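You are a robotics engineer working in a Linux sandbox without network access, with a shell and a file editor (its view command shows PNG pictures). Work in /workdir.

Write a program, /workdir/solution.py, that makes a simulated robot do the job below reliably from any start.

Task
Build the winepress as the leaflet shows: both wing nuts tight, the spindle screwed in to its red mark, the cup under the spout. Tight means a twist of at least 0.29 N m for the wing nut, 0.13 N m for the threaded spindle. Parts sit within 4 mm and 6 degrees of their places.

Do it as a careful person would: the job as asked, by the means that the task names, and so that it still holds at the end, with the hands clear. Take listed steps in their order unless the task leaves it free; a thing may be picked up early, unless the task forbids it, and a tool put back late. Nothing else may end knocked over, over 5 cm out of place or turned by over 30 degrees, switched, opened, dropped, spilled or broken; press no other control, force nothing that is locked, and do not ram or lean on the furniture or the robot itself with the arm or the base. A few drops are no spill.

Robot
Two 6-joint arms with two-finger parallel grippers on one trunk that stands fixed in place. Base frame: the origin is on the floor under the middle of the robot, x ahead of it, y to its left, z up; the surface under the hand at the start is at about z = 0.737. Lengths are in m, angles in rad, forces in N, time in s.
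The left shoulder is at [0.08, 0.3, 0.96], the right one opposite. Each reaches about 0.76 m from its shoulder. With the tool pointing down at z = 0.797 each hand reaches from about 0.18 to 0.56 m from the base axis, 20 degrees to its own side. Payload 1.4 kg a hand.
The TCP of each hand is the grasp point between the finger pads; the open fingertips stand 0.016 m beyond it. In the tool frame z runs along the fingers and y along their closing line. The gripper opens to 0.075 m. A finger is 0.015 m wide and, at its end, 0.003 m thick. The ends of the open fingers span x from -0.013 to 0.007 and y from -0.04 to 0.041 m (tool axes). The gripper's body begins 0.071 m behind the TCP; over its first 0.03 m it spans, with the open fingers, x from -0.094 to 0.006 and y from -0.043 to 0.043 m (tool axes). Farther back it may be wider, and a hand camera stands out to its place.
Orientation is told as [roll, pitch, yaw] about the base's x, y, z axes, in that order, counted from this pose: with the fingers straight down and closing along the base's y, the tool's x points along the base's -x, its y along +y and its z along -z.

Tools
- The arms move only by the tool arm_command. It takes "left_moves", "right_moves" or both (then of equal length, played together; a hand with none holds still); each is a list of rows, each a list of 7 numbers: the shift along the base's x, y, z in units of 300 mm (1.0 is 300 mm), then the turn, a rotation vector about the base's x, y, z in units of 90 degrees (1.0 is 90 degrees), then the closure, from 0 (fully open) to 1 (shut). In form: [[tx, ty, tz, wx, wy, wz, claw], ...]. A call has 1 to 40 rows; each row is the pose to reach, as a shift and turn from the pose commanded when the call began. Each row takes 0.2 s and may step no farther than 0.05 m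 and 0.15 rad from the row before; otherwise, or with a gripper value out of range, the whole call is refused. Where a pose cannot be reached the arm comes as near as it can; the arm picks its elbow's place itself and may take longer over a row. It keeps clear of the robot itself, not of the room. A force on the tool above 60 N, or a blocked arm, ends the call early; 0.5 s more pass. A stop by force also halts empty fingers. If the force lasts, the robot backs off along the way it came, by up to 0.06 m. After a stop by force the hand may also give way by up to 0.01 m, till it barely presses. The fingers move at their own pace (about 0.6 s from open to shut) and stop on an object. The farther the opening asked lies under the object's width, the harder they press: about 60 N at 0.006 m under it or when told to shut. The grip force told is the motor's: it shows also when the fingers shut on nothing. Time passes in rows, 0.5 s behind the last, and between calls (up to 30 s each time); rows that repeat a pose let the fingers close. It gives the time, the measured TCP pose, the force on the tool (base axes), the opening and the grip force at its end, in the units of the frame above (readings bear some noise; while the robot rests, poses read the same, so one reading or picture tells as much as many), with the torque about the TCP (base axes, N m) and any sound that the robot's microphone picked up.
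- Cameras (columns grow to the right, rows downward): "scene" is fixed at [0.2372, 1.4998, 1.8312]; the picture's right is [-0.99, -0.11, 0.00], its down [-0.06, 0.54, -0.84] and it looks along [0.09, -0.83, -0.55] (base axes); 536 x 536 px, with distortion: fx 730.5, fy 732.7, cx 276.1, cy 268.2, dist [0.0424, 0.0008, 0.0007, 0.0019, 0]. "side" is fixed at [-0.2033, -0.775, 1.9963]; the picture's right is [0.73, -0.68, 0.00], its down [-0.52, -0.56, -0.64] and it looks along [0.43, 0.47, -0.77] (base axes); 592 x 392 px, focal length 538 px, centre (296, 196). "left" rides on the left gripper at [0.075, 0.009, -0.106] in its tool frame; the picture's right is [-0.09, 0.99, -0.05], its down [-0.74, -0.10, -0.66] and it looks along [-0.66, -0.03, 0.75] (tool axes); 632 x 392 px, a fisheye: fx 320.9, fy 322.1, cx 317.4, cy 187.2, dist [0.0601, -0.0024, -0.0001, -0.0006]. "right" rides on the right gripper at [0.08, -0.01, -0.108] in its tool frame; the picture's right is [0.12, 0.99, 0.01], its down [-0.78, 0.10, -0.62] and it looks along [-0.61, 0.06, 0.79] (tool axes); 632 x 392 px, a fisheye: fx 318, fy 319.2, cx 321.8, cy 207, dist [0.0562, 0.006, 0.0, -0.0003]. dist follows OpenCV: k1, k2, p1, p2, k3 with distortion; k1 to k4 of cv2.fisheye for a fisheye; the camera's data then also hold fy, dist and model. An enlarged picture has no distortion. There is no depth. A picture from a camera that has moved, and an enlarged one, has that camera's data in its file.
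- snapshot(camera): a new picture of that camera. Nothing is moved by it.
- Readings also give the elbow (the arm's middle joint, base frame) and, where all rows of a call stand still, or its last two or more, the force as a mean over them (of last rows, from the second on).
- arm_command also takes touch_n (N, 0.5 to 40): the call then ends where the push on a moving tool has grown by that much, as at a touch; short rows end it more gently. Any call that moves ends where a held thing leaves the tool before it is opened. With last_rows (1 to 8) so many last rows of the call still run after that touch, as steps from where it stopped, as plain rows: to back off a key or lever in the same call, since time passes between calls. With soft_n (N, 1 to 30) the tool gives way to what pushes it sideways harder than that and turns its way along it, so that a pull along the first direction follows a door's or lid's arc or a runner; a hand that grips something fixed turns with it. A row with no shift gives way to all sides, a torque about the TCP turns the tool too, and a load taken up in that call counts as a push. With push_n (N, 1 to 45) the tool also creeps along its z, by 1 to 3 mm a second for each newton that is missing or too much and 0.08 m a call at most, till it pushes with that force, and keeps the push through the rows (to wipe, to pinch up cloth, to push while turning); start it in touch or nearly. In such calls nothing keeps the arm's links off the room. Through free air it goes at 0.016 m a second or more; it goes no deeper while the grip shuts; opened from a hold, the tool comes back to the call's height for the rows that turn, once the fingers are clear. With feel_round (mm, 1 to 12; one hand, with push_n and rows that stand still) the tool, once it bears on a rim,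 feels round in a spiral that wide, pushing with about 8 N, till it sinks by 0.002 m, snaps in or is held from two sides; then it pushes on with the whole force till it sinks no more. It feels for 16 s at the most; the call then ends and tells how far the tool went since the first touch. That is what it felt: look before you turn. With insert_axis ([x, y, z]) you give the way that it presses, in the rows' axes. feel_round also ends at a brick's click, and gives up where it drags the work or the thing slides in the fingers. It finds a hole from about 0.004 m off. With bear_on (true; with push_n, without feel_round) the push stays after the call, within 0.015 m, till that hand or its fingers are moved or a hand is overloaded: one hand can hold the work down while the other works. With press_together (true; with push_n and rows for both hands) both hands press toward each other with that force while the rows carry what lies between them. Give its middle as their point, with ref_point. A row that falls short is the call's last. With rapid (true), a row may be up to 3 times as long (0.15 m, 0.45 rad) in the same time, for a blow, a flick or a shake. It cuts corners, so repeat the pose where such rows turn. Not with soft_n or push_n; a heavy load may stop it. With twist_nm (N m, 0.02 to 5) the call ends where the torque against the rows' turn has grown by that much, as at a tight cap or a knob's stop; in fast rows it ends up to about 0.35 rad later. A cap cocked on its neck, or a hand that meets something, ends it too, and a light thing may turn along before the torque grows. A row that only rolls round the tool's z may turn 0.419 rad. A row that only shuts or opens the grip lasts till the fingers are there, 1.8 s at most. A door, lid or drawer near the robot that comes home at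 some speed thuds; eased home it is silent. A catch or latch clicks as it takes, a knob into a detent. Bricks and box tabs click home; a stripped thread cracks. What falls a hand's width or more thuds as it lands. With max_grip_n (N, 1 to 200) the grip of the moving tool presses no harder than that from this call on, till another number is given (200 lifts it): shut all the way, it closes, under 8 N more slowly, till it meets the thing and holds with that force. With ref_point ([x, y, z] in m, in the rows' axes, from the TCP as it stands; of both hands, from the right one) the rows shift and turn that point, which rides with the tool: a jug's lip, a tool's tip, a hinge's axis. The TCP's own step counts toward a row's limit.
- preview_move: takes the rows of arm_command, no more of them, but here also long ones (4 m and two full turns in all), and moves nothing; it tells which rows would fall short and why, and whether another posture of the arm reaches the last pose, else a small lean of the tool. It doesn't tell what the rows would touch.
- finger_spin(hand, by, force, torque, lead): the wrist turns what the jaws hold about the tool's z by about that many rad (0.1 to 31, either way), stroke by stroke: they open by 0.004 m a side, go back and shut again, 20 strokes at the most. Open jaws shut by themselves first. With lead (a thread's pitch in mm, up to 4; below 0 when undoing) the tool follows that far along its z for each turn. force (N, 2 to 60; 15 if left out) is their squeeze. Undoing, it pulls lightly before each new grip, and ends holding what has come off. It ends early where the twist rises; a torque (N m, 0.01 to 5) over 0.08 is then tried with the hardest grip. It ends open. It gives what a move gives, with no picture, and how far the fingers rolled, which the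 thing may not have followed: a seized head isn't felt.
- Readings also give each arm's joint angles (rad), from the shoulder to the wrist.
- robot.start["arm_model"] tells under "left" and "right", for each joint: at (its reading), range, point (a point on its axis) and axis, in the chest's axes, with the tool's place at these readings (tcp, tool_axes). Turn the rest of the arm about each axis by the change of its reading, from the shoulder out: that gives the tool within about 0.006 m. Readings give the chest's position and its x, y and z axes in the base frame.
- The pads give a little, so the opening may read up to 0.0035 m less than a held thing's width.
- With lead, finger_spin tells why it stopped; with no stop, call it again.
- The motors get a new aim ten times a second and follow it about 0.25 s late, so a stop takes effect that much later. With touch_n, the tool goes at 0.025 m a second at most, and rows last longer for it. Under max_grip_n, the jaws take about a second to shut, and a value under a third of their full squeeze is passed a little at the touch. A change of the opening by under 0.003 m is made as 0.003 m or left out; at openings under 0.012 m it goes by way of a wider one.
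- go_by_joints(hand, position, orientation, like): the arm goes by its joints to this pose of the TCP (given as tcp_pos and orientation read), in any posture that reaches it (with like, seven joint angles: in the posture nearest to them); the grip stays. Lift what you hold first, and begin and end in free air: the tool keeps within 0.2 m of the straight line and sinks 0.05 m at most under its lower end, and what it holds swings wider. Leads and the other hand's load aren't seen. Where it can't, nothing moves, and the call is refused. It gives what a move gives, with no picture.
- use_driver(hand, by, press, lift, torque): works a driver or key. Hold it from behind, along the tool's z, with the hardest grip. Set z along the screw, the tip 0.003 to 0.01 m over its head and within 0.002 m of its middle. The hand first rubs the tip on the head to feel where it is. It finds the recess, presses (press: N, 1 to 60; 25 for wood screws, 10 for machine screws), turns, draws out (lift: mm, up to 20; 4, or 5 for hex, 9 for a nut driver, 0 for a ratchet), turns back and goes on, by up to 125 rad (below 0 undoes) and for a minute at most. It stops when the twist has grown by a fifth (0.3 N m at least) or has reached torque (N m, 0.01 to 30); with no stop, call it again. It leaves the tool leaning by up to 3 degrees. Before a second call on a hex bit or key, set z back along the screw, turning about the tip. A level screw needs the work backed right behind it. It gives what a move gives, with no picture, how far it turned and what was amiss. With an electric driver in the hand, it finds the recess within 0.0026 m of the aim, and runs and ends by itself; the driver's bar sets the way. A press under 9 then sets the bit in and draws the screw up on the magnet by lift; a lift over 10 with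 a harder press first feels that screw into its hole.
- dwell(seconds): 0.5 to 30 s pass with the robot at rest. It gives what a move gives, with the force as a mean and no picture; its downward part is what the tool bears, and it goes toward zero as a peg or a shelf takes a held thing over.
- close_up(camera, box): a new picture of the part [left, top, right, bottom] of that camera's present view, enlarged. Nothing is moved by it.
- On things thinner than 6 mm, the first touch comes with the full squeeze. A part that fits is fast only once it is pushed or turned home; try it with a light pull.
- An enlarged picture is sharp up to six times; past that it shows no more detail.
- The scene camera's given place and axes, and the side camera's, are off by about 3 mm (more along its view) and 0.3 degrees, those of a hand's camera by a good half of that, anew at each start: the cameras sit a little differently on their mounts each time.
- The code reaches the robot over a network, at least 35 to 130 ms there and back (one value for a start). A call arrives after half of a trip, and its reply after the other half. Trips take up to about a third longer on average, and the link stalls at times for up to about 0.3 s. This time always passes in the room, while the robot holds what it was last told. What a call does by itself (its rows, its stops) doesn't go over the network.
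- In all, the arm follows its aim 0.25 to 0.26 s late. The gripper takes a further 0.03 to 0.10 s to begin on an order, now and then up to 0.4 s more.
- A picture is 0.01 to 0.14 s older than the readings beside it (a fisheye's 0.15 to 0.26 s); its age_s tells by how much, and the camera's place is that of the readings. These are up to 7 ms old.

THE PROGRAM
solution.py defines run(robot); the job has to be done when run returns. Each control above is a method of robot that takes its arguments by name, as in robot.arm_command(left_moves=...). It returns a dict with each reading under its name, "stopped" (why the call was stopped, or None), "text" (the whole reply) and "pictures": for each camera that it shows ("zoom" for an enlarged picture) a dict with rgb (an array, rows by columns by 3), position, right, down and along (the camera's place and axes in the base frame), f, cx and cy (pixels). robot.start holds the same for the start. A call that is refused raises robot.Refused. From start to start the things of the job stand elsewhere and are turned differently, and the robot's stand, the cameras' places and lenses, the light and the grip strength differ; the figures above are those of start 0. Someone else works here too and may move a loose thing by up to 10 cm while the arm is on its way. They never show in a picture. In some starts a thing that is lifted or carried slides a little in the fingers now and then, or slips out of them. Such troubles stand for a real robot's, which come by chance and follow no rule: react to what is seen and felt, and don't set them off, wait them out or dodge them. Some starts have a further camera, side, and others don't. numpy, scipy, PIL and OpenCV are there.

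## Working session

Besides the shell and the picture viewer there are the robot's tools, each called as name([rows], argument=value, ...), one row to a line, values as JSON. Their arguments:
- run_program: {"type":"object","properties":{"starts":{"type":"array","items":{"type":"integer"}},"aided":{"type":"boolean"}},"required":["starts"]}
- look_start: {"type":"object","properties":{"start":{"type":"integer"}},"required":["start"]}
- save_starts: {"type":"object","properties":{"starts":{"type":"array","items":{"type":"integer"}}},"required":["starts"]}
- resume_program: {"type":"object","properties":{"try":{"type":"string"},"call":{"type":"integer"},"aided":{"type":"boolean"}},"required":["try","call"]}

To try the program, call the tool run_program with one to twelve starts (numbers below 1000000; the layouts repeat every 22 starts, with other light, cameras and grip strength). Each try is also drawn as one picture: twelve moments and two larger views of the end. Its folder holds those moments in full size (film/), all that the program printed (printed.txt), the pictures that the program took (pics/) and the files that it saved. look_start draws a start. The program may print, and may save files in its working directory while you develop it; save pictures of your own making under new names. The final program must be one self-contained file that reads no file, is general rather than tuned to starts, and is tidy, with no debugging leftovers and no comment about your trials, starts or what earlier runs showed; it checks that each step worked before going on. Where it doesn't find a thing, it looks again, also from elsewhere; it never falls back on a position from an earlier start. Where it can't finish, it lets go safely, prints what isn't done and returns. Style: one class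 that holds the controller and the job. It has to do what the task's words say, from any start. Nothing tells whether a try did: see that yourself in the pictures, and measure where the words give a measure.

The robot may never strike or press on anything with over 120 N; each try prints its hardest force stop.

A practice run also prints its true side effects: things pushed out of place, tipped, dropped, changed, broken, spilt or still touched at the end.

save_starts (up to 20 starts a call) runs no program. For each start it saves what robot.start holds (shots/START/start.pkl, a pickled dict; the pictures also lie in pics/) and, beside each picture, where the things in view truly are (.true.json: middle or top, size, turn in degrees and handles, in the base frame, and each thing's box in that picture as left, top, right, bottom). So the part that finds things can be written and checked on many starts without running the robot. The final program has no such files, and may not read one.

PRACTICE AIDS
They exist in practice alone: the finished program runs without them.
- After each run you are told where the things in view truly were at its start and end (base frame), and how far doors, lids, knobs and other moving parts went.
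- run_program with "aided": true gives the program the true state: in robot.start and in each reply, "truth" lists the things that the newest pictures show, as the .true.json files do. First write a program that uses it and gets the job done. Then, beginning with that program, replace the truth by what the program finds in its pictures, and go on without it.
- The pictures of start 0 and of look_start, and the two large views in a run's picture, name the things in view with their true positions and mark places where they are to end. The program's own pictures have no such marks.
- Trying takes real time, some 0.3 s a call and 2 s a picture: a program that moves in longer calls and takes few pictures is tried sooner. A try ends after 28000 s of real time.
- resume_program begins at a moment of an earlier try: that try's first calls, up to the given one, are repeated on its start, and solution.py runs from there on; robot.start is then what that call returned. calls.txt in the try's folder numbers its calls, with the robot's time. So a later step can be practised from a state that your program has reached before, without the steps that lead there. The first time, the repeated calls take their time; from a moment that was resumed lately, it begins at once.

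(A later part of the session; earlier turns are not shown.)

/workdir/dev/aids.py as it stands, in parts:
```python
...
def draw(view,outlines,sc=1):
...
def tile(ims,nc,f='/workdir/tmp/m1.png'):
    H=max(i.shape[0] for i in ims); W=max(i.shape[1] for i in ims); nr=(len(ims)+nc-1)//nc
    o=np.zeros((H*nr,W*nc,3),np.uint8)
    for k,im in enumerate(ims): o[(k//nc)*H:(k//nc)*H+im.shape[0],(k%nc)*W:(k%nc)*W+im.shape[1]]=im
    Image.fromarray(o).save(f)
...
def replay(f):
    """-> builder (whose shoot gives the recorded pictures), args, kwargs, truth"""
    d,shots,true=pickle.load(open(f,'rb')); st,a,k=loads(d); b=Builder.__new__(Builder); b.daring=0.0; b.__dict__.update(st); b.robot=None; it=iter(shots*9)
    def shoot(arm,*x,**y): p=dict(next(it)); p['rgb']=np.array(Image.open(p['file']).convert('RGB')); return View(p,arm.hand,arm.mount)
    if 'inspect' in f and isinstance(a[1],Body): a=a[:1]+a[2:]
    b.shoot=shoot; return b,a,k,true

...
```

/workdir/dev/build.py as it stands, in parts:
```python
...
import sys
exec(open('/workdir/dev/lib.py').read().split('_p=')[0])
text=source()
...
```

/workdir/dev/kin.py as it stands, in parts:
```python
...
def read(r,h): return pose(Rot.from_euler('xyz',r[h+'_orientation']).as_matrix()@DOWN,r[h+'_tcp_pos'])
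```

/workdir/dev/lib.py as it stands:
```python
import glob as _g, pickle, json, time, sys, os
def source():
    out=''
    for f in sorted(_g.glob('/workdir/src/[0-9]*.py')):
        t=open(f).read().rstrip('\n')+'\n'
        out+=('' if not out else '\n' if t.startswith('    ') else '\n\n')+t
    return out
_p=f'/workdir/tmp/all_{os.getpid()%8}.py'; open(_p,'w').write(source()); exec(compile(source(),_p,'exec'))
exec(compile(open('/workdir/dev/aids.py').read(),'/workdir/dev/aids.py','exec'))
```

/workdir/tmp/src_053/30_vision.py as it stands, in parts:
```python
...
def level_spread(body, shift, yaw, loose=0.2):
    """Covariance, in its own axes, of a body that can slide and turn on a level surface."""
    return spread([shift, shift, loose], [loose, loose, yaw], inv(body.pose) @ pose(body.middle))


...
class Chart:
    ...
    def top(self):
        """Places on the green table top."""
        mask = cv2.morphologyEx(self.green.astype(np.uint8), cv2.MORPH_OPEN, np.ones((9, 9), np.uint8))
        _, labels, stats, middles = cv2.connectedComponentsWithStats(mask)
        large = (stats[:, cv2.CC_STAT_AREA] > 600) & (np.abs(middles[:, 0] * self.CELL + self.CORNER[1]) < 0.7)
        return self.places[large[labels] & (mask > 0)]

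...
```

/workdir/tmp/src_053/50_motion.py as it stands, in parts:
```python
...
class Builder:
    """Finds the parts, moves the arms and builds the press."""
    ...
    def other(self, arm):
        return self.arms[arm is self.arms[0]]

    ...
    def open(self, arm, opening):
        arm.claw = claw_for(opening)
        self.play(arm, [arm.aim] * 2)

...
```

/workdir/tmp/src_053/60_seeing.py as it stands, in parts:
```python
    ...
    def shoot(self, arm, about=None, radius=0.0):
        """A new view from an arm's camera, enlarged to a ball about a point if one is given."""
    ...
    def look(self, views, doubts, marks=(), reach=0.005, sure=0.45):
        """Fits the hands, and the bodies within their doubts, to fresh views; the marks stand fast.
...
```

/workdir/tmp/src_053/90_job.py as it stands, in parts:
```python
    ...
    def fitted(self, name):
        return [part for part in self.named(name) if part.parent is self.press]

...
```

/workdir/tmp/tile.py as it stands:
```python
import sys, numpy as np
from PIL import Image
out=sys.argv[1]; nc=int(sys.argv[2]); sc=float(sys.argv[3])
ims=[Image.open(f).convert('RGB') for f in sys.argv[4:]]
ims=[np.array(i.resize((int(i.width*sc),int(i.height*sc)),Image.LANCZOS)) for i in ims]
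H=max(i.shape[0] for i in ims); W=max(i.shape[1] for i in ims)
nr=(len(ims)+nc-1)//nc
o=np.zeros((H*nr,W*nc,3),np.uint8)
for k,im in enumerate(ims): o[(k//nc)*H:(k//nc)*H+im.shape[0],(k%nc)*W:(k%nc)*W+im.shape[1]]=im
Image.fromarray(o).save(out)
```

View /workdir/tmp/a.png

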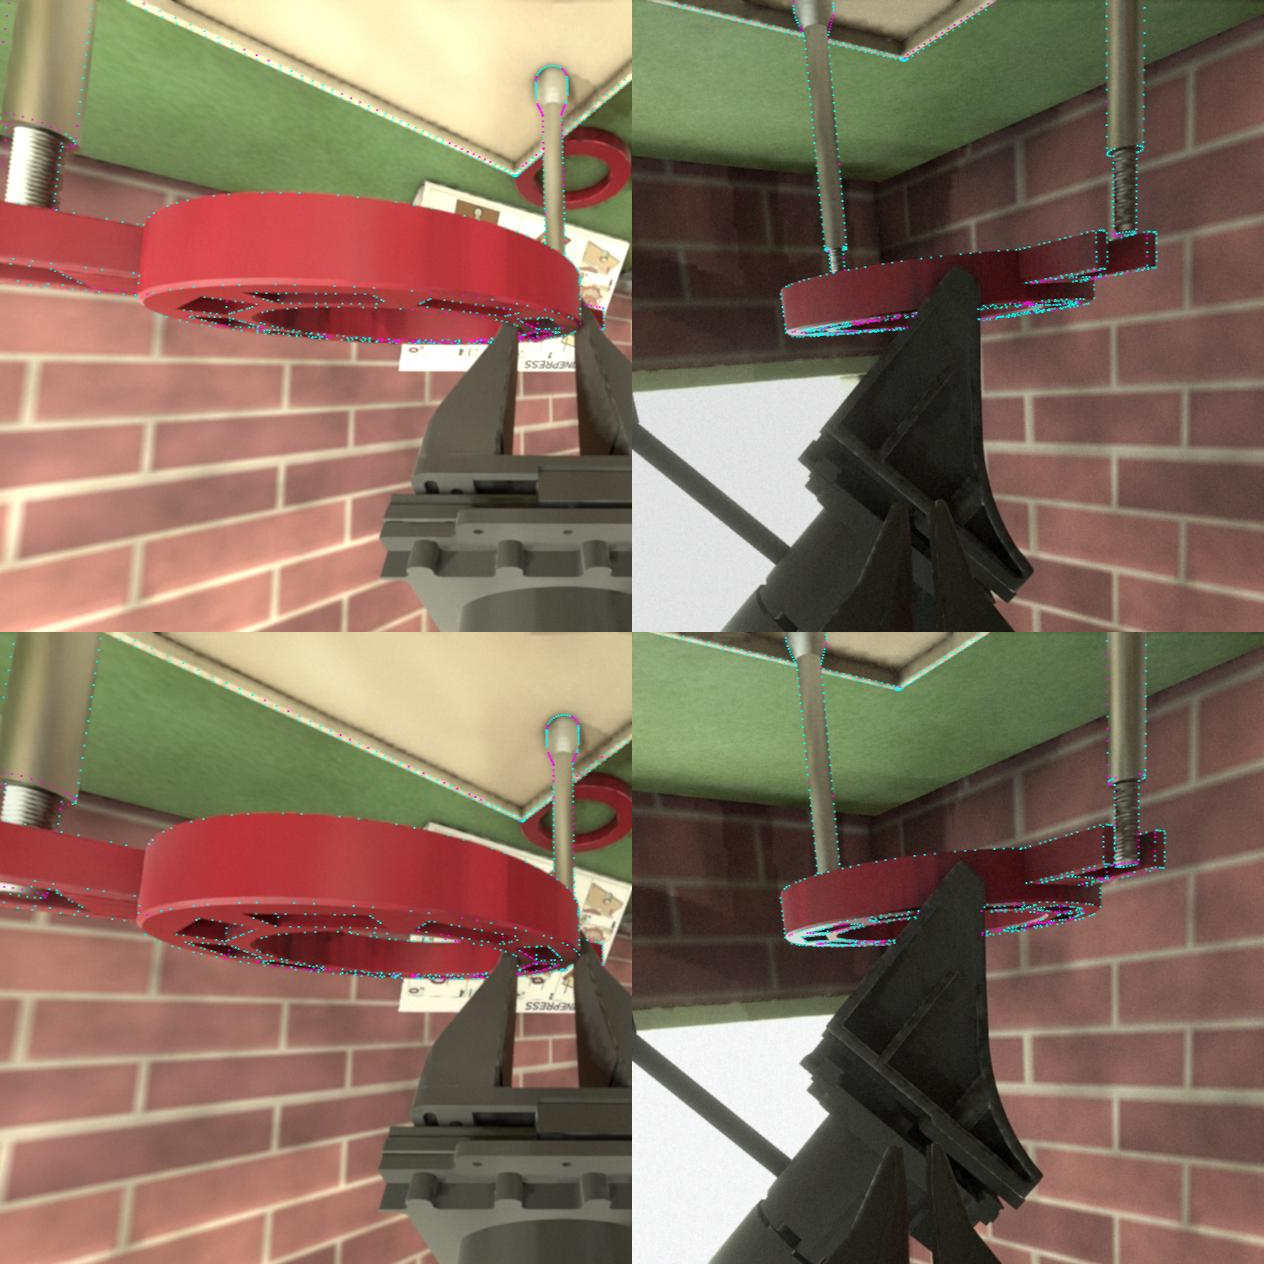

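```bash
cd /workdir; sed -n 20,112p src/40_arm.py; grep -n "^##\|^Trying\|^plan" runs/053_start66/log.txt | cut -c1-110 | head -60
```

```text
class Arm:
    """Kinematics of an arm, and a running estimate of how its true hand differs from the readings.

    Joint angles are (swing, shoulder, elbow, wrist pitch, wrist yaw, roll) as read, signed alike for both arms.
    The errors are the joints' backlash (6), their offsets (6), their sag (3), a shift of the whole arm (3) and
    the shift and turn of the camera on its bracket (6)."""

    LEAD, UPPER, FORE, CRANK, WRIST = 0.02, 0.264, 0.2523, 0.2402, 0.074
    TOOL = np.array([0.044, 0.0, 0.1662])
    HOME = np.array([0.0, 0.47, 1.615, 1.057, 0.0, 0.0])  # here the offsets leave the TCP's place true
    PLAY = np.array([0.0022, 0.0022, 0.0015, 0.004, 0.006, 0.006])
    FRICTION = np.array([0.001, 0.004, 0.0015, 0.011, 0.007, 0.009])  # how far each joint trails its command
    DROOPS = np.array([[-20, -50, -40, -80, -35, -35], [20, 45, 110, 35, 35, 35]]) / 1000  # how far each may rest off it

    def __init__(self, name, start):
        self.name, self.side = name, 1 if name == "left" else -1
        model = start["arm_model"][name]
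        self.base = np.array(start["chest position"]) + [*model["point"][0][:2], model["point"][1][2]]
        self.limits = np.delete(np.array(model["range"]), 2, 0) - np.array([0, 0, 0, 0, PI / 2, 0])[:, None]
        self.limits[0], self.limits[2, 0], self.limits[4] = (-1.9, 1.9), self.CRANK + 0.12, (-1.35, 1.35)
        self.home = self.forward(self.HOME)
        self.home_motion = self.home[:3, :3] @ self.motions(self.HOME)[:3]
        self.errors = np.r_[np.zeros(12), 0.0015, 0.004, 0.015, np.zeros(9)]
        self.doubt = np.diag(np.r_[self.PLAY, 0.007, 0.004, 0.018, 0.06, 0.025, 0.045, 0.003, 0.004, 0.01,
                                   0.001, 0.001, 0.002, [0.001] * 3, [0.003] * 3] ** 2)
        self.hand = Body("hand", gripper_shape(75))
        self.held = self.grip = self.lay = None  # the part in the hand, how it is held and how it lay before
        self.joints = self.inverse(self.reading(start))
        self.lead, self.claw = np.zeros(6), 0.0
        self.anchor()
        self.mount = inv(self.reading(start)) @ camera_pose(start["pictures"][name])
        self.camera = View(start["pictures"][name], self.hand, self.mount)
        self.update(start)

    def reading(self, reply):
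        axes = Rotation.from_euler("xyz", reply[self.name + "_orientation"]).as_matrix() @ TOOL_DOWN
        return pose(reply[self.name + "_tcp_pos"], axes)

    def links(self, joints):
        """Shoulder, elbow, pitch joint and wrist centre; the wrist's axes; the tool's pose."""
        swing, shoulder, elbow, pitch, yaw, roll = joints
        out = np.array([math.cos(swing), math.sin(swing), 0])
        points = [self.base + self.LEAD * out]
        for length, angle in ((self.UPPER, shoulder), (self.FORE, shoulder + elbow - self.CRANK),
                              (self.WRIST, shoulder + elbow + pitch)):
            points.append(points[-1] + length * (math.sin(angle) * out + math.cos(angle) * UP))
        wrist = rot(swing * UP) @ rot([0, shoulder + elbow + pitch, 0])
        axes = wrist @ rot([yaw, 0, 0]) @ rot(roll * UP)
        return points, wrist, pose(points[-1] + axes @ self.TOOL, axes)

    def forward(self, joints):
        """The tool's pose as it is read."""
        return self.links(joints)[2]

    def inverse(self, tool):
        """Joint angles for a tool pose as it is read, whatever the limits; if it is too far, the elbow bends back."""
        centre = tool[:3, 3] - tool[:3, :3] @ self.TOOL - self.base
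        swing = heading(centre)
        axes = rot(-swing * UP) @ tool[:3, :3]
        lean = math.atan2(axes[0, 2], axes[2, 2]) % (2 * PI)
        out = norm(centre[:2]) - self.LEAD - self.WRIST * math.sin(lean)
        high = centre[2] - self.WRIST * math.cos(lean)
        cosine = (out ** 2 + high ** 2 - self.UPPER ** 2 - self.FORE ** 2) / (2 * self.UPPER * self.FORE)
        bend = math.acos(max(-1.0, cosine)) if cosine < 1 else 1 - cosine
        shoulder = math.atan2(out, high) - math.atan2(self.FORE * math.sin(bend), self.UPPER + self.FORE * math.cos(bend))
        return np.array([swing, shoulder, bend + self.CRANK, lean - shoulder - bend - self.CRANK,
                         -math.asin(max(-1.0, min(1.0, axes[1, 2]))), math.atan2(axes[1, 0], axes[1, 1])])

    def slack(self, joints):
        """How far the joints are from their limits; negative if the pose is out of reach."""
        both = np.array([joints, joints + self.errors[6:12]])
        bend = both[:, 2].min() - self.CRANK
        return min((both - self.limits[:, 0]).min(), (self.limits[:, 1] - both).min(), 0.7 * (bend * abs(bend) - 0.04))

    def levers(self, joints):
        """How much of its greatest load shoulder, elbow and wrist pitch each bear."""
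        angles = np.cumsum(joints[1:4]) - [0, self.CRANK, 0]
        lengths = [self.UPPER, self.FORE, self.WRIST + 0.04 * math.cos(joints[4])]
        return np.cumsum((lengths * np.sin(angles))[::-1])[::-1] / [0.4, 0.3, 0.11]

    def joint_errors(self, joints):
        return self.errors[:6] + self.errors[6:12] + np.r_[0, self.errors[12:15] * self.levers(joints), 0, 0]

    def place(self, joints):
        """Where the hand truly is at these joint angles."""
        return shifted(self.forward(joints + self.joint_errors(joints)), self.shift) @ self.bracket

    def solve(self, true_pose):
        """The joint angles at which the hand truly is at this pose."""
        joints = self.inverse(shifted(true_pose @ inv(self.bracket), -self.shift))
        return joints - self.joint_errors(joints - self.errors[6:12])

17:plan foot ring 1.0 right -54 38 1.5; -;
50:## set the foot ring real 223: call 81 t=121.5
51:plan stave 1.3 right 90 48 0; -;
78:## set stave 1 real 291: call 118 t=171.7
79:plan stave 3.9 left 90 58 8; 5.1 left 0 15 0;
105:## set stave 2 real 363: call 162 t=227.8
106:plan stave 3.6 right 90 58 8; 4.9 left 0 15 0;
131:## set stave 3 real 424: call 204 t=282.9
132:plan stave 3.2 right 0 70 0; -;
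156:## set stave 4 real 489: call 241 t=329.6
157:plan stave 1.1 left 0 43 0; -;
179:plan stave 2.3 left 0 80 0; -;
186:Trying to set stave 5: the stave sticks in its slot.
187:## FAIL: call 295 t=407.8
260:plan stave 2.7 right 0 80 0; -;
287:## set stave 5 real 909: call 465 t=634.3
288:plan stave -; -;
289:Trying to set stave 6: no way to take the stave to its place.
290:## FAIL: call 465 t=634.3
306:Trying to set stave 6: no way to take the stave to its place.
307:## FAIL: call 491 t=682.7
349:plan stave 1.6 right 0 43 0; -;
372:## set stave 6 real 1193: call 602 t=868.5
373:plan stave 1.3 left 0 48 0; -;
400:## set stave 7 real 1272: call 645 t=924.2
401:plan stave 1.8 left 0 43 0; -;
483:Trying to set stave 8: the stave does not go into its place.
484:## FAIL: call 884 t=1124.3
503:Trying to set stave 8: no way to take the stave to its place.
504:## FAIL: call 918 t=1181.5
520:Trying to set stave 8: no way to take the stave to its place.
521:## FAIL: call 944 t=1241.8
537:Trying to set stave 8: no way to take the stave to its place.
538:## FAIL: call 970 t=1301.3
575:plan stave 1.6 left 0 48 0; -;
588:Trying to set stave 8: the stave has turned in the fingers.
589:## FAIL: call 1055 t=1463.7
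691:Trying to set stave 8: the stave does not go into its place.
692:## FAIL: call 1331 t=1751.7
795:Trying to set stave 8: the stave does not go into its place.
796:## FAIL: call 1609 t=2048.0
```

```bash
cd /workdir && grep -v "^   leg" runs/053_start77/log.txt | awk '/## look over the staves/,/## set the beam/' | cut -c1-130 | grep -v "^  look.*plat\|^  look.*beam" | head -70; grep "^##" runs/053_start77/log.txt | tail -7; tail -3 runs/053_start77/log.txt | cut -c1-200
```

```text
69 69 67 52 61 53 64 61 64 56 67 58 top ring 1.63 0 [0.586, 0.188, 0.751]; beam 1.41 0 [0.607, -0.477, 0.755]; plate 1.51 0 [0.514
plan top ring 1.1 left 90 43 1.5; -;
  look650 l[0.3 1.9 -0.8|-0.3 -0.1 -0.3] top [-0.1 -1.2 -0.0|0.1 -0.0 3.6] 76/66
  look652 l[-0.1 0.6 -0.7|-0.0 -0.0 0.1] top [-0.5 1.1 -0.1|0.1 0.0 -0.0] 73/64
closed 22.1 21.9 [0.5 -0.5 -1.2|-0.1 0.0 0.2]
  look656 l[0.0 0.0 0.0|0.0 0.0 0.0] top [-0.0 1.1 0.2|-0.0 0.2 -0.3] 66/66
in hand [-1.1 -0.4 -0.1|-0.0 0.1 0.3]
  look662 l[2.2 -2.2 1.7|-0.1 0.4 0.3] top [-0.1 -0.0 0.2|-0.1 0.2 0.0] 61/62
line up [-4.6 1.6 -9.1|1.1 -0.3 0.4]
  look667 l[0.3 -0.8 0.4|-0.0 0.1 0.1] top [-0.0 0.1 -0.0|0.0 0.0 -0.0] 56/60
line up [-0.1 -0.2 0.8|-0.2 -0.0 -0.0]
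seek [-0.7 -0.2 -6.2|0.2 -0.0 0.1] [ 0.3  0.7 -1. ]
  look671 l[0.3 1.0 -0.2|-0.2 0.1 -0.1] top [-0.1 0.1 0.2|0.1 -0.1 -0.0] 60/60
line up [1.2 -0.1 -1.9|-0.2 0.1 -0.3]
  look677 l[1.6 1.3 1.0|-0.2 0.2 -0.2] top [0.0 0.1 -0.2|-0.1 0.0 -0.0] 63/62
line up [1.2 0.4 4.0|0.0 -0.1 -0.2]
  look681 l[0.1 0.3 -0.0|-0.1 0.0 -0.1] top [0.1 -0.1 0.1|-0.0 0.0 0.0] 61/61
line up [0.7 0.7 0.5|0.1 0.0 -0.0]
  look685 l[1.0 0.3 0.1|-0.0 0.2 0.1] top [-0.1 0.2 0.0|0.1 -0.0 -0.0] 62/62
seat [-0.2 -0.5 -0.0|-0.1 0.1 0.0]
  look689 l[-2.2 -2.3 0.1|0.3 -0.4 0.3] top [-0.3 0.8 -1.1|0.1 0.1 0.0] 62/61
seat [-0.5 0.3 -1.1|0.0 0.1 -0.0]
## set the top ring real 1301: call 689 t=901.7
plan plate 3.0 left 0 48 14; -;
Trying to set the plate: the plate has been moved.
## FAIL: call 693 t=910.4
70 67 68 48 61 63 73 64 62 64 66 61 71 beam 1.44 0 [0.608, -0.479, 0.755]; plate 1.51 0 [0.539, 0.442, 0.772]; block 1.65 0 [0.396
closed 24.4 25.6 [-0.2 0.6 -0.2|-0.0 -0.0 0.2]
in hand [0.5 -0.1 -2.1|-0.2 1.2 0.4]
line up [1.2 -1.5 -12.9|-0.2 0.2 -0.3]
line up [1.1 -1.2 1.3|-0.2 0.1 -0.1]
line up [-2.9 0.3 -6.2|-0.3 0.2 -0.4]
line up [0.6 1.0 2.2|-0.4 0.7 0.1]
line up [1.4 1.1 0.5|0.2 -0.6 -0.5]
line up [1.1 0.4 3.4|-0.1 0.1 -0.1]
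seek [2.4 0.2 -1.8|0.0 -0.1 0.1] [-1.9  2.8 -1.8]
seek [2.6 -1.5 -3.7|0.1 -0.2 -0.6] [ 2.7 -1.1 -1.3]
seek [-1.8 1.8 -8.3|-0.0 0.3 0.3] [ 3.  -2.5 -0.6]
line up [-2.9 0.1 -5.7|1.1 -1.1 0.0]
line up [2.2 -2.9 3.8|-0.2 -0.7 -0.3]
line up [1.4 -0.8 1.4|-0.2 -0.4 0.2]
line up [-0.1 -0.0 1.1|-0.1 0.1 0.1]
seek [0.7 -1.1 -3.8|-0.1 -0.4 0.1] [-2.1  3.1  8.1]
seek [1.6 -1.1 -1.5|-0.2 -0.5 -0.4] [-1.9  2.7  1.9]
seek [1.1 0.8 -1.6|-0.0 -0.7 0.3] [-2.6  1.6  3.2]
seek [1.4 -0.8 -2.0|-0.1 -1.2 -0.3] [-0.7  0.4  4.1]
seek [1.7 -0.9 -2.1|-0.3 -1.0 -0.4] [-1.6  2.7  2.9]
seek [-2.4 0.9 -12.0|-0.0 -0.5 0.7] [ 2.9 -2.4 -1.8]
line up [-0.2 -0.6 -3.0|-0.4 -0.2 -0.0]
line up [0.2 1.0 -0.2|0.1 -0.5 0.2]
seat [0.5 -0.9 10.3|-0.0 -0.5 -0.0]
seat [-2.2 1.4 1.0|1.7 0.0 -0.0]
  look823 l[-0.0 -0.2 -0.1|-0.1 0.0 0.0] top [0.2 -0.1 -0.1|0.0 0.0 0.0] 67/66
## set the plate real 1525: call 823 t=1068.6
seat [0.1 -0.4 -0.5|0.0 0.0 -0.0]
## keep the top ring centred real 1525: call 823 t=1068.6
plan beam 1.0 right 120 48 0; -;
closed 25.7 26.3 [-0.0 -0.1 0.2|-0.0 0.2 -0.1]
in hand [-0.5 0.2 -0.9|0.1 -0.9 -0.1]
line up [-2.1 -0.6 -7.0|0.6 0.4 -0.1]
line up [0.1 0.7 1.4|0.3 0.1 0.1]
seek [-0.0 0.2 -6.4|-0.0 -0.0 -0.2] [ 0.4  0.3 -2.5]
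seat [-0.8 1.0 1.2|0.2 0.1 -0.0]
seat [-0.6 1.2 1.7|0.1 0.1 0.0]
## set the beam real 1571: call 854 t=1112.3
## set the plate real 1525: call 823 t=1068.6
## keep the top ring centred real 1525: call 823 t=1068.6
## set the beam real 1571: call 854 t=1112.3
## tighten the left wing nut real 2088: call 1250 t=1655.3
## tighten the right wing nut real 2605: call 1656 t=2221.4
## screw in the spindle real 2956: call 1886 t=2532.0
## set the cup real 3016: call 1928 t=2583.1
   leg [ 4.45 -1.03  0.49]
   leg [ 1.06  0.72 -1.51]
69 74 67 68 64 67 69 56 62 62 63 58 68 64 46 63 57 58 59 block 1.66 0 [0.397, -0.523, 0.762]; ## look over the finished press real 3060: call 1954 t=2627.9
```

```bash
cd /workdir && cat > tmp/a.py <<'EOF'
exec(open('/workdir/dev/lib.py').read())
import re
QUIET=True; Builder.look=_look; Builder.note=lambda *a,**k:None
fs=sorted(_g.glob('runs/053_start77/rec/inspect*.pkl'),key=lambda f:int(re.findall(r'\d+',f)[-1]))
fs=[f for f in fs if int(re.findall(r'\d+',f)[-1])>=823]
print(len(fs))
for f in fs[::6]+fs[-6:]:
    b,a,k,t=replay(f); top=b.fitted('top ring')[0]
    views=[b.shoot(e) for e in (a[0],b.other(a[0]))]
    s=b.look(views,{top:level_spread(top,3,0.3,0.05)},b.fitted('foot ring')+b.fitted('beam')+[b.press],0.008,0.0)
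    print(re.findall(r'\d+',f)[-1],(top.local[:2,3]*1e3).round(1),round(s,2),end=' | ')
EOF
python3 tmp/a.py; cat src/80_screwing.py
```

```text
111
823 [0.4 0.1] 0.67 | 882 [-2.7  6.3] 0.38 | 908 [2.4 6. ] 0.39 | 939 [ 0.3 -7.9] 0.46 | 993 [ 0.3 -7.9] 0.6 | 1042 [ 0.4 -7.6] 0.58 | 1103 [ 0.7 -7.3] 0.58 | 1199 [ 0.5 -7.3] 0.6 | 1304 [0.8 8.1] 0.52 | 1338 [ 1.6 10.2] 0.23 | 1392 [3.9 9.4] 0.27 | 1446 [4.3 9.1] 0.29 | 1507 [4.8 8.1] 0.3 | 1604 [5.  6.5] 0.3 | 1681 [-4.4 -2.3] 0.4 | 1704 [0.9 5.6] 0.56 | 1758 [-0.3 -6.1] 0.64 | 1854 [-0.1 -6. ] 0.63 | 1921 [0.4 0.1] 0.56 | 1910 [0.4 0.1] 0.54 | 1913 [0.4 0.1] 0.54 | 1916 [0.4 0.1] 0.56 | 1921 [0.4 0.1] 0.56 | 1924 [0.4 0.1] 0.54 | 1928 [0.4 0.1] 0.56 |     # ------------------------------------------------------------ screwing

    def circle(self, arm, tool, axis, first, last, pace=0.1):
        """Swings a hand pose about the upright through a point, from one angle to another."""
        angles = np.linspace(first, last, int(abs(last - first) / pace) + 2)[1:]
        self.play(arm, [arm.solve(swung(tool, axis, angle)) for angle in angles])

    def start_thread(self, arm, seat):
        """Turns the held part under a light push; tells whether it then holds against a light pull, and else lifts it off."""
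        part = arm.held
        tool = self.hand_for(arm, shifted(seat.pose, -0.003 * UP))
        end, highest = -FIRST_TURN, max(part.at[2], seat.at[2] + 0.001) + 0.0013
        while end > -2.0 and self.strain(arm, [swung(tool, seat.at, end - 0.1)], arm.opening, [part]) < 2:
            end -= 0.1
        self.circle(arm, tool, seat.at, 0, end, 0.08)
        self.slide(arm, shifted(swung(tool, seat.at, end), 0.009 * UP), 0.002)
        self.inspect(arm, {part: self.in_hand(arm, 0.4)})
        self.note("thread", round(end / DEG), round((part.at[2] - seat.at[2]) / MM, 1), arm.force)
        if part.at[2] < highest and norm((part.at - seat.at)[:2]) < 0.004:
            self.slide(arm, swung(tool, seat.at, end), 0.002)
            return True
        tool = shifted(tool, 0.015 * UP)
        self.slide(arm, swung(tool, seat.at, end), 0.002)
        self.circle(arm, tool, seat.at, end, 0)
        return False

    def hold_on(self, part, height, azimuth, tilt):
        """The hand's pose with the fingers on both sides of an upright part's axis."""
        return tool_pose(part.point((0, 0, height)), azimuth, tilt * DEG) @ pose(-0.01 * UP)

    def sweep(self, part, seat):
        """The arm, the tilt and a wide span of azimuths in which a hand can go round the part, all its way down."""
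        best, thread = (0.0,), THREADS[part.name]
        for arm, tilt in itertools.product(self.arms, thread.tilts):
            worth = 0.0
            for azimuth in heading(part.at - arm.base) + np.arange(-65, 66, 5) * DEG:
                tool = self.hold_on(part, thread.holds[0][0], azimuth, tilt)
                strain = self.strain(arm, [tool, shifted(tool, seat.at - part.at)], thread.opening(self.scale), [part])
                first = first if worth else azimuth
                worth = worth + 1 - 0.2 * strain - 0.08 * thread.tilts.index(tilt) if strain < 2.5 else 0.0
                best = max(best, (worth, arm, tilt, first, azimuth), key=lambda entry: entry[0])
        if not best[0]:
            self.daring = min(self.daring + 0.1, 0.3)
            raise Failed(f"no room to turn the {part.name}")
        _, arm, tilt, low, high = best
        spare = max(0.0, high - low - 1.85) / 2
        return arm, tilt, low + spare, high - spare

    def stroke(self, arm, seat, tool, angle, stride, limit):
        """Turns the gripped part clockwise by the angle, at most a stride at a time, until a twist is felt; returns the last felt."""
        turned, twist = 0.0, 0.0
        self.twists = []  # dev
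        while turned < angle and twist < limit and arm.grips:
            step = min(angle - turned, max(2 * DEG, stride * (1 - twist / limit)))
            self.circle(arm, tool, seat.at, -turned, -turned - step, 0.03 + 0.1 * step)
            turned += step + 1e-9
            twist = (arm.torque + np.cross(arm.hand.at - seat.at, arm.force))[2]
            self.twists.append(round(100 * twist))  # dev
        return twist

    def regrip(self, arm, part, seat, tool, tilt, low, high):
        """Goes back round the part with open jaws and takes a new hold; returns the hand's pose and whether the hold is good."""
        holds, wings = THREADS[part.name].holds, heading(part.pose[:3, 0])
        quarters = math.floor((high + 0.1 - wings) / (PI / 2))
        azimuth = wings + quarters * PI / 2
        if len(holds) == 1 or azimuth < low + 0.3:
            quarters, azimuth = quarters + 1, high
        self.circle(arm, self.hold_on(part, holds[-1][0] + 2, 0, tilt), seat.at, heading(tool[:3, 2]), azimuth, 0.12)
        self.find_on_thread(arm, part)
        skew = wrap(heading(part.pose[:3, 0]) - wings, PI) * (len(holds) > 1)
        height, width = holds[quarters % len(holds)]
        if abs(skew) > 0.25:
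            return self.hold_on(part, height, azimuth, tilt), False
        tool = self.hold_on(part, height, min(azimuth + skew, high + 0.1), tilt)
        self.settle(arm, tool, 2 * MM, 2)
        self.open(arm, width * self.scale - 0.012)
        return tool, bool(arm.grips)

    def on_thread(self, part, top):
        """Whether a part stands upright in line with a thread, at most a little above its top."""
        error = self.misplacement(part, top)
        return norm(error[:2]) < 0.007 and -0.035 < error[2] < 0.001 and part.radius * norm(error[3:]) < 0.006

    def find_on_thread(self, arm, part):
        """Sees how far a part is screwed down and how it is turned."""
        if self.inspect(arm, {part: spread([0.05, 0.05, 0.8], [0.1, 0.1, 10])}, 0.006, 0.5) < 0.3:
            part.attach(None)
            raise Failed(f"the {part.name} is no longer seen on its thread")

    def tighten(self, part, seat):
        """Screws a part whose thread has taken down to its seat, stroke by stroke, and tightens it."""
        thread, idling, firm = THREADS[part.name], [0.03], 0
        part.attach(self.press)
        part.local = seat.local @ pose((part.at - seat.at) * UP) @ turn(z=heading(part.local[:3, 0]))
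        arm, tilt, low, high = self.sweep(part, seat)
        self.note("sweep", arm.name, tilt, round(low / DEG), round(high / DEG))
        tools = [self.hold_on(part, thread.holds[-1][0] + 2, azimuth, tilt) for azimuth in np.linspace(high, low, 4)]
        tool, wide = tools[-1], thread.opening(self.scale)
        self.set_jaws(arm, wide)
        self.watch(arm, part.skin(part.pose), tools + [tool @ pose(-0.03 * UP)])
        self.travel(arm, tool @ pose(-0.025 * UP))
        self.find_on_thread(arm, part)
        self.slide(arm, tool, 0.006)
        for _ in range(60):
            tool, good = self.regrip(arm, part, seat, tool, tilt, low, high)
            before = heading(arm.hand.pose[:3, 2])
            height, idle = part.at[2] - seat.at[2], np.median(idling)
            home = height < 0.002
            stride = 4 * DEG if firm else thread.twist / 0.04 * DEG if home else 1.0
            pushed = shifted(tool, -0.005 * (height > 0.0045) * UP)  # a thread that has barely taken could climb off
            twist = self.stroke(arm, seat, pushed, wrap(heading(tool[:3, 2]) - low) * good, stride, idle + thread.twist) - idle
            turned = wrap(heading(arm.hand.pose[:3, 2]) - before)
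            self.note("stroke", round((part.at - seat.at)[2] / MM, 1), round(arm.opening / MM, 1), round(turned / DEG), *self.twists)
            tool = swung(tool, seat.at, turned)
            self.open(arm, wide)
            firm = firm + 1 if home and twist > 1.25 * thread.needed else firm * (turned > -0.6)
            turned = min(0.0, turned + 0.3 * twist)  # the pads give
            part.local = part.local @ turn(z=turned) @ pose(turned / (2 * PI) * thread.pitch * MM * UP)
            if firm > 3 or firm > 1 and twist > thread.twist:
                self.slide(arm, shifted(tool @ pose(-0.03 * UP), 0.005 * UP), 0.008)
                self.tight.append(part)
                return
            idling += [idle + twist] * (good and not home)
        raise Failed(f"the {part.name} does not get tight")
```

```bash
cd /workdir && grep -v "^   leg" runs/053_start77/log.txt | awk '/## set the plate/,/## set the beam/' | cut -c1-130 | grep look; ls runs/053_start77/ | grep -i "look8[2-9]" | tr '\n' ' '; python3 tmp/tile.py tmp/a.png 1 0.9 runs/053_start77/look823.jpg runs/053_start77/look854.jpg
```

```text
  look826 r[-0.1 0.7 0.0|-0.2 0.0 0.2] beam[3.5 -1.8 -0.0|0.0 -0.0 -0.2] 68/68
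  look828 r[-0.5 0.9 -0.6|-0.2 -0.0 -0.0] beam[1.4 2.1 -0.1|0.0 0.0 -0.0] 69/69
  look834 r[0.0 0.0 0.0|0.0 0.0 0.0] beam[-0.0 0.5 1.3|1.1 0.4 -0.1] 69/69
  look841 r[1.1 -1.8 2.2|0.3 -0.0 0.0] beam[-0.1 -0.2 0.1|-0.3 0.0 0.3] 67/65
  look845 r[0.6 0.7 0.8|-0.1 0.1 -0.1] beam[-0.0 -0.0 0.0|-0.0 -0.0 -0.0] 65/64
  look849 r[-1.7 -0.4 -0.8|0.1 -0.3 -0.1] beam[0.2 -0.3 0.1|-0.2 -0.0 -0.0] 65/65
  look854 r[0.1 1.2 0.8|-0.2 -0.0 -0.1] beam[-0.0 0.1 1.7|-0.0 0.0 0.1] 67/64
look82.jpg look821.jpg look823.jpg look826.jpg look828.jpg look834.jpg look841.jpg look845.jpg look849.jpg look854.jpg look86.jpg look862.jpg look864.jpg look869.jpg look876.jpg look882.jpg look886.jpg look890.jpg look894.jpg look899.jpg 
```

View /workdir/tmp/a.png

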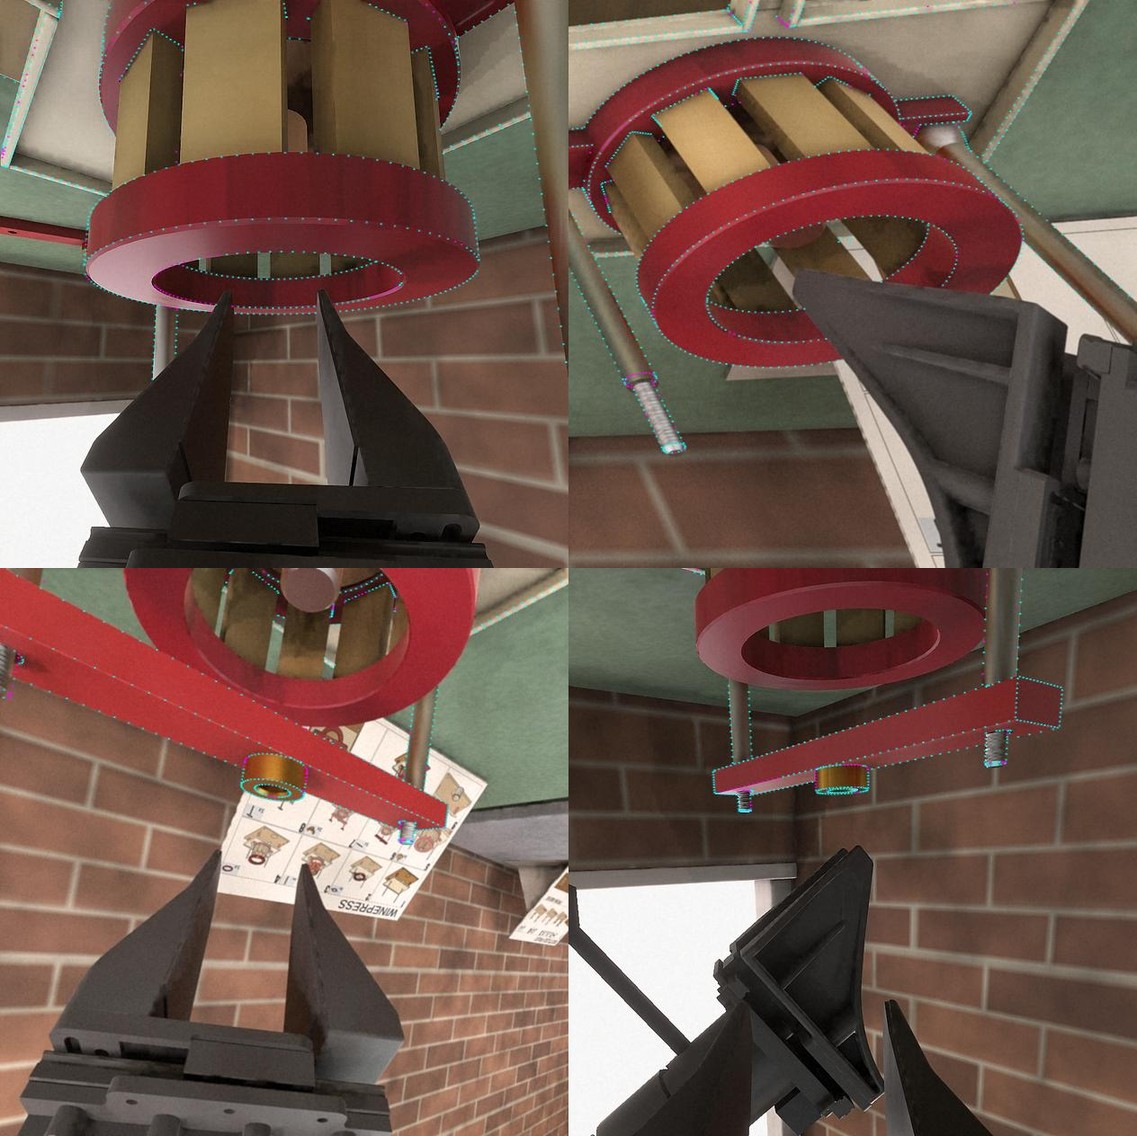

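```bash
cd /workdir && cat > tmp/a.py <<'EOF'
exec(open('/workdir/dev/lib.py').read())
import re
QUIET=True; Builder.look=_look; Builder.note=lambda *a,**k:None
N=lambda f:int(re.findall(r'\d+',f)[-1])
fs=sorted(_g.glob('runs/053_start77/rec/inspect*.pkl'),key=N)
ims=[]
for f in [f for f in fs if 823<=N(f)<=910]+[f for f in fs if N(f)>910][::9]:
    b,a,k,t=replay(f); top=b.fitted('top ring')[0]
    views=[b.shoot(e) for e in (a[0],b.other(a[0]))]
    s=b.look(views,{top:level_spread(top,3,0.3,0.05)},b.fitted('foot ring')+b.fitted('beam')+[b.press],0.008,0.55)
    print(N(f),(top.local[:2,3]*1e3).round(1),round(s,2),sum(len(o) for o in b.outlines if o.body is top),end=' | ')
    if N(f) in (876,): ims+=[draw(v,b.outlines) for v in views]
tile(ims,2,'tmp/a.png')
EOF
python3 tmp/a.py; grep -v "^   leg" runs/053_start77/log.txt | awk '/## set the beam/,/stroke/' | cut -c1-130 | head -30
```

```text
823 [0.4 0.1] 0.67 585 | 841 [-0.1  0.2] 0.65 517 | 845 [ 0.2 -0. ] 0.67 540 | 849 [0.2 0.1] 0.66 585 | 854 [ 0.5 -0.5] 0.65 460 | 876 [-2.9  8. ] 0.59 222 | 882 [-3.2  8.6] 0.6 221 | 886 [0.6 8.2] 0.61 230 | 890 [0.9 8.6] 0.62 235 | 894 [2.1 8.1] 0.6 234 | 899 [1.9 8.3] 0.6 229 | 905 [1.9 8.4] 0.62 234 | 908 [1.9 8.5] 0.63 231 | 914 [2.  8.1] 0.6 231 | 975 [ 0.4 -7.8] 0.63 86 | 1051 [ 0.5 -7.5] 0.6 96 | 1167 [ 0.4 -7.5] 0.58 113 | 1307 [1.5 8.6] 0.54 66 | 1374 [4.  9.2] 0.51 107 | 1455 [5.1 7.1] 0.5 127 | 1572 [5.1 7. ] 0.52 145 | 1687 [-1.7 -1.7] 0.53 73 | 1739 [-0.6 -6.2] 0.66 217 | 1880 [-0.1 -6. ] 0.62 280 | ## set the beam real 1571: call 854 t=1112.3
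wing nut 1.54 0 [0.324, -0.209, 0.751]; plan wing nut 1.9 right 90 88 0; -;
  look862 r[-0.7 0.1 0.8|0.1 -0.1 0.1] wing[0.3 0.1 -0.6|0.0 -0.0 -0.0] 67/67
  look864 r[-0.6 -0.6 0.4|0.1 -0.0 0.2] wing[-0.1 0.0 0.1|0.0 -0.5 -0.1] 68/66
closed 40.3 41.2 [-0.4 0.2 -4.1|-0.2 -0.1 0.1]
  look869 r[0.0 0.0 0.0|0.0 0.0 0.0] wing[-0.6 -0.2 -0.5|-0.8 1.1 -1.7] 69/69
in hand [0.1 0.5 -4.0|1.7 0.7 1.2]
  look876 r[1.2 1.6 1.2|-0.3 0.1 -0.1] wing[-0.3 1.0 0.4|1.4 0.8 -0.1] 61/53
line up [2.8 -2.1 -7.4|-1.2 -0.9 -0.7]
  look882 r[1.3 -0.8 -0.3|0.1 0.2 -0.1] wing[-0.1 0.1 -0.1|0.7 0.2 0.1] 60/55
line up [-0.4 0.2 1.1|-0.7 0.0 -0.1]
seek [-0.2 0.8 -2.9|1.0 -0.2 0.1] [-1.4  0.   2.1]
  look886 r[-0.1 0.4 0.2|-0.1 -0.0 -0.1] wing[-0.2 -0.6 0.0|-2.4 0.0 -0.1] 60/54
seek [-0.2 0.0 -2.8|-1.9 -0.2 -0.3] [ 1.7  0.7 -1.3]
seek [-0.5 0.5 -2.1|-1.5 -0.3 0.4] [ 4.2  3.6 -1.9]
  look890 r[-0.8 1.1 0.3|-0.2 -0.1 -0.1] wing[0.2 -1.0 -0.2|-1.8 -0.6 0.3] 61/55
seek [-0.3 -0.5 -2.8|-3.4 -1.0 0.2] [1.2 2.5 0. ]
seek [0.0 -0.5 -3.2|-3.3 -0.7 0.4] [-1.7  2.   1.3]
  look894 r[0.6 -0.9 -0.1|0.1 0.0 0.0] wing[0.1 -0.5 -0.1|-0.8 -0.8 0.1] 61/54
seek [-0.7 -0.4 -3.0|-3.8 -1.6 1.4] [0.6 1.4 0.5]
seek [1.0 -0.6 -3.7|-3.9 -1.6 0.8] [-2.5 -0.8  1.9]
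  look899 r[0.3 1.0 0.2|-0.2 0.1 -0.0] wing[0.2 0.0 0.0|-0.3 0.0 0.4] 63/57
line up [1.3 -1.4 -2.3|0.2 -0.3 -0.9]
  look905 r[-0.6 -0.9 -0.2|0.2 -0.1 -0.1] wing[-0.1 -0.1 -0.3|0.7 0.5 0.1] 61/56
line up [-0.9 0.6 0.2|-0.8 -0.4 0.2]
  look908 r[0.1 -1.3 -0.1|0.2 -0.0 -0.2] wing[-0.0 -0.3 -0.2|-0.5 0.3 0.1] 59/55
line up [-1.6 0.3 -0.1|0.7 -0.1 0.0]
  look914 r[0.9 1.1 0.1|-0.2 0.1 0.1] wing[-0.0 0.4 0.3|1.1 0.1 -0.2] 61/56
line up [0.8 0.1 0.8|-0.9 -0.3 -0.0]
  look917 r[-0.7 -0.4 0.0|0.1 -0.1 -0.1] wing[-0.2 -0.2 -0.1|0.5 -0.3 -0.3] 61/55
```

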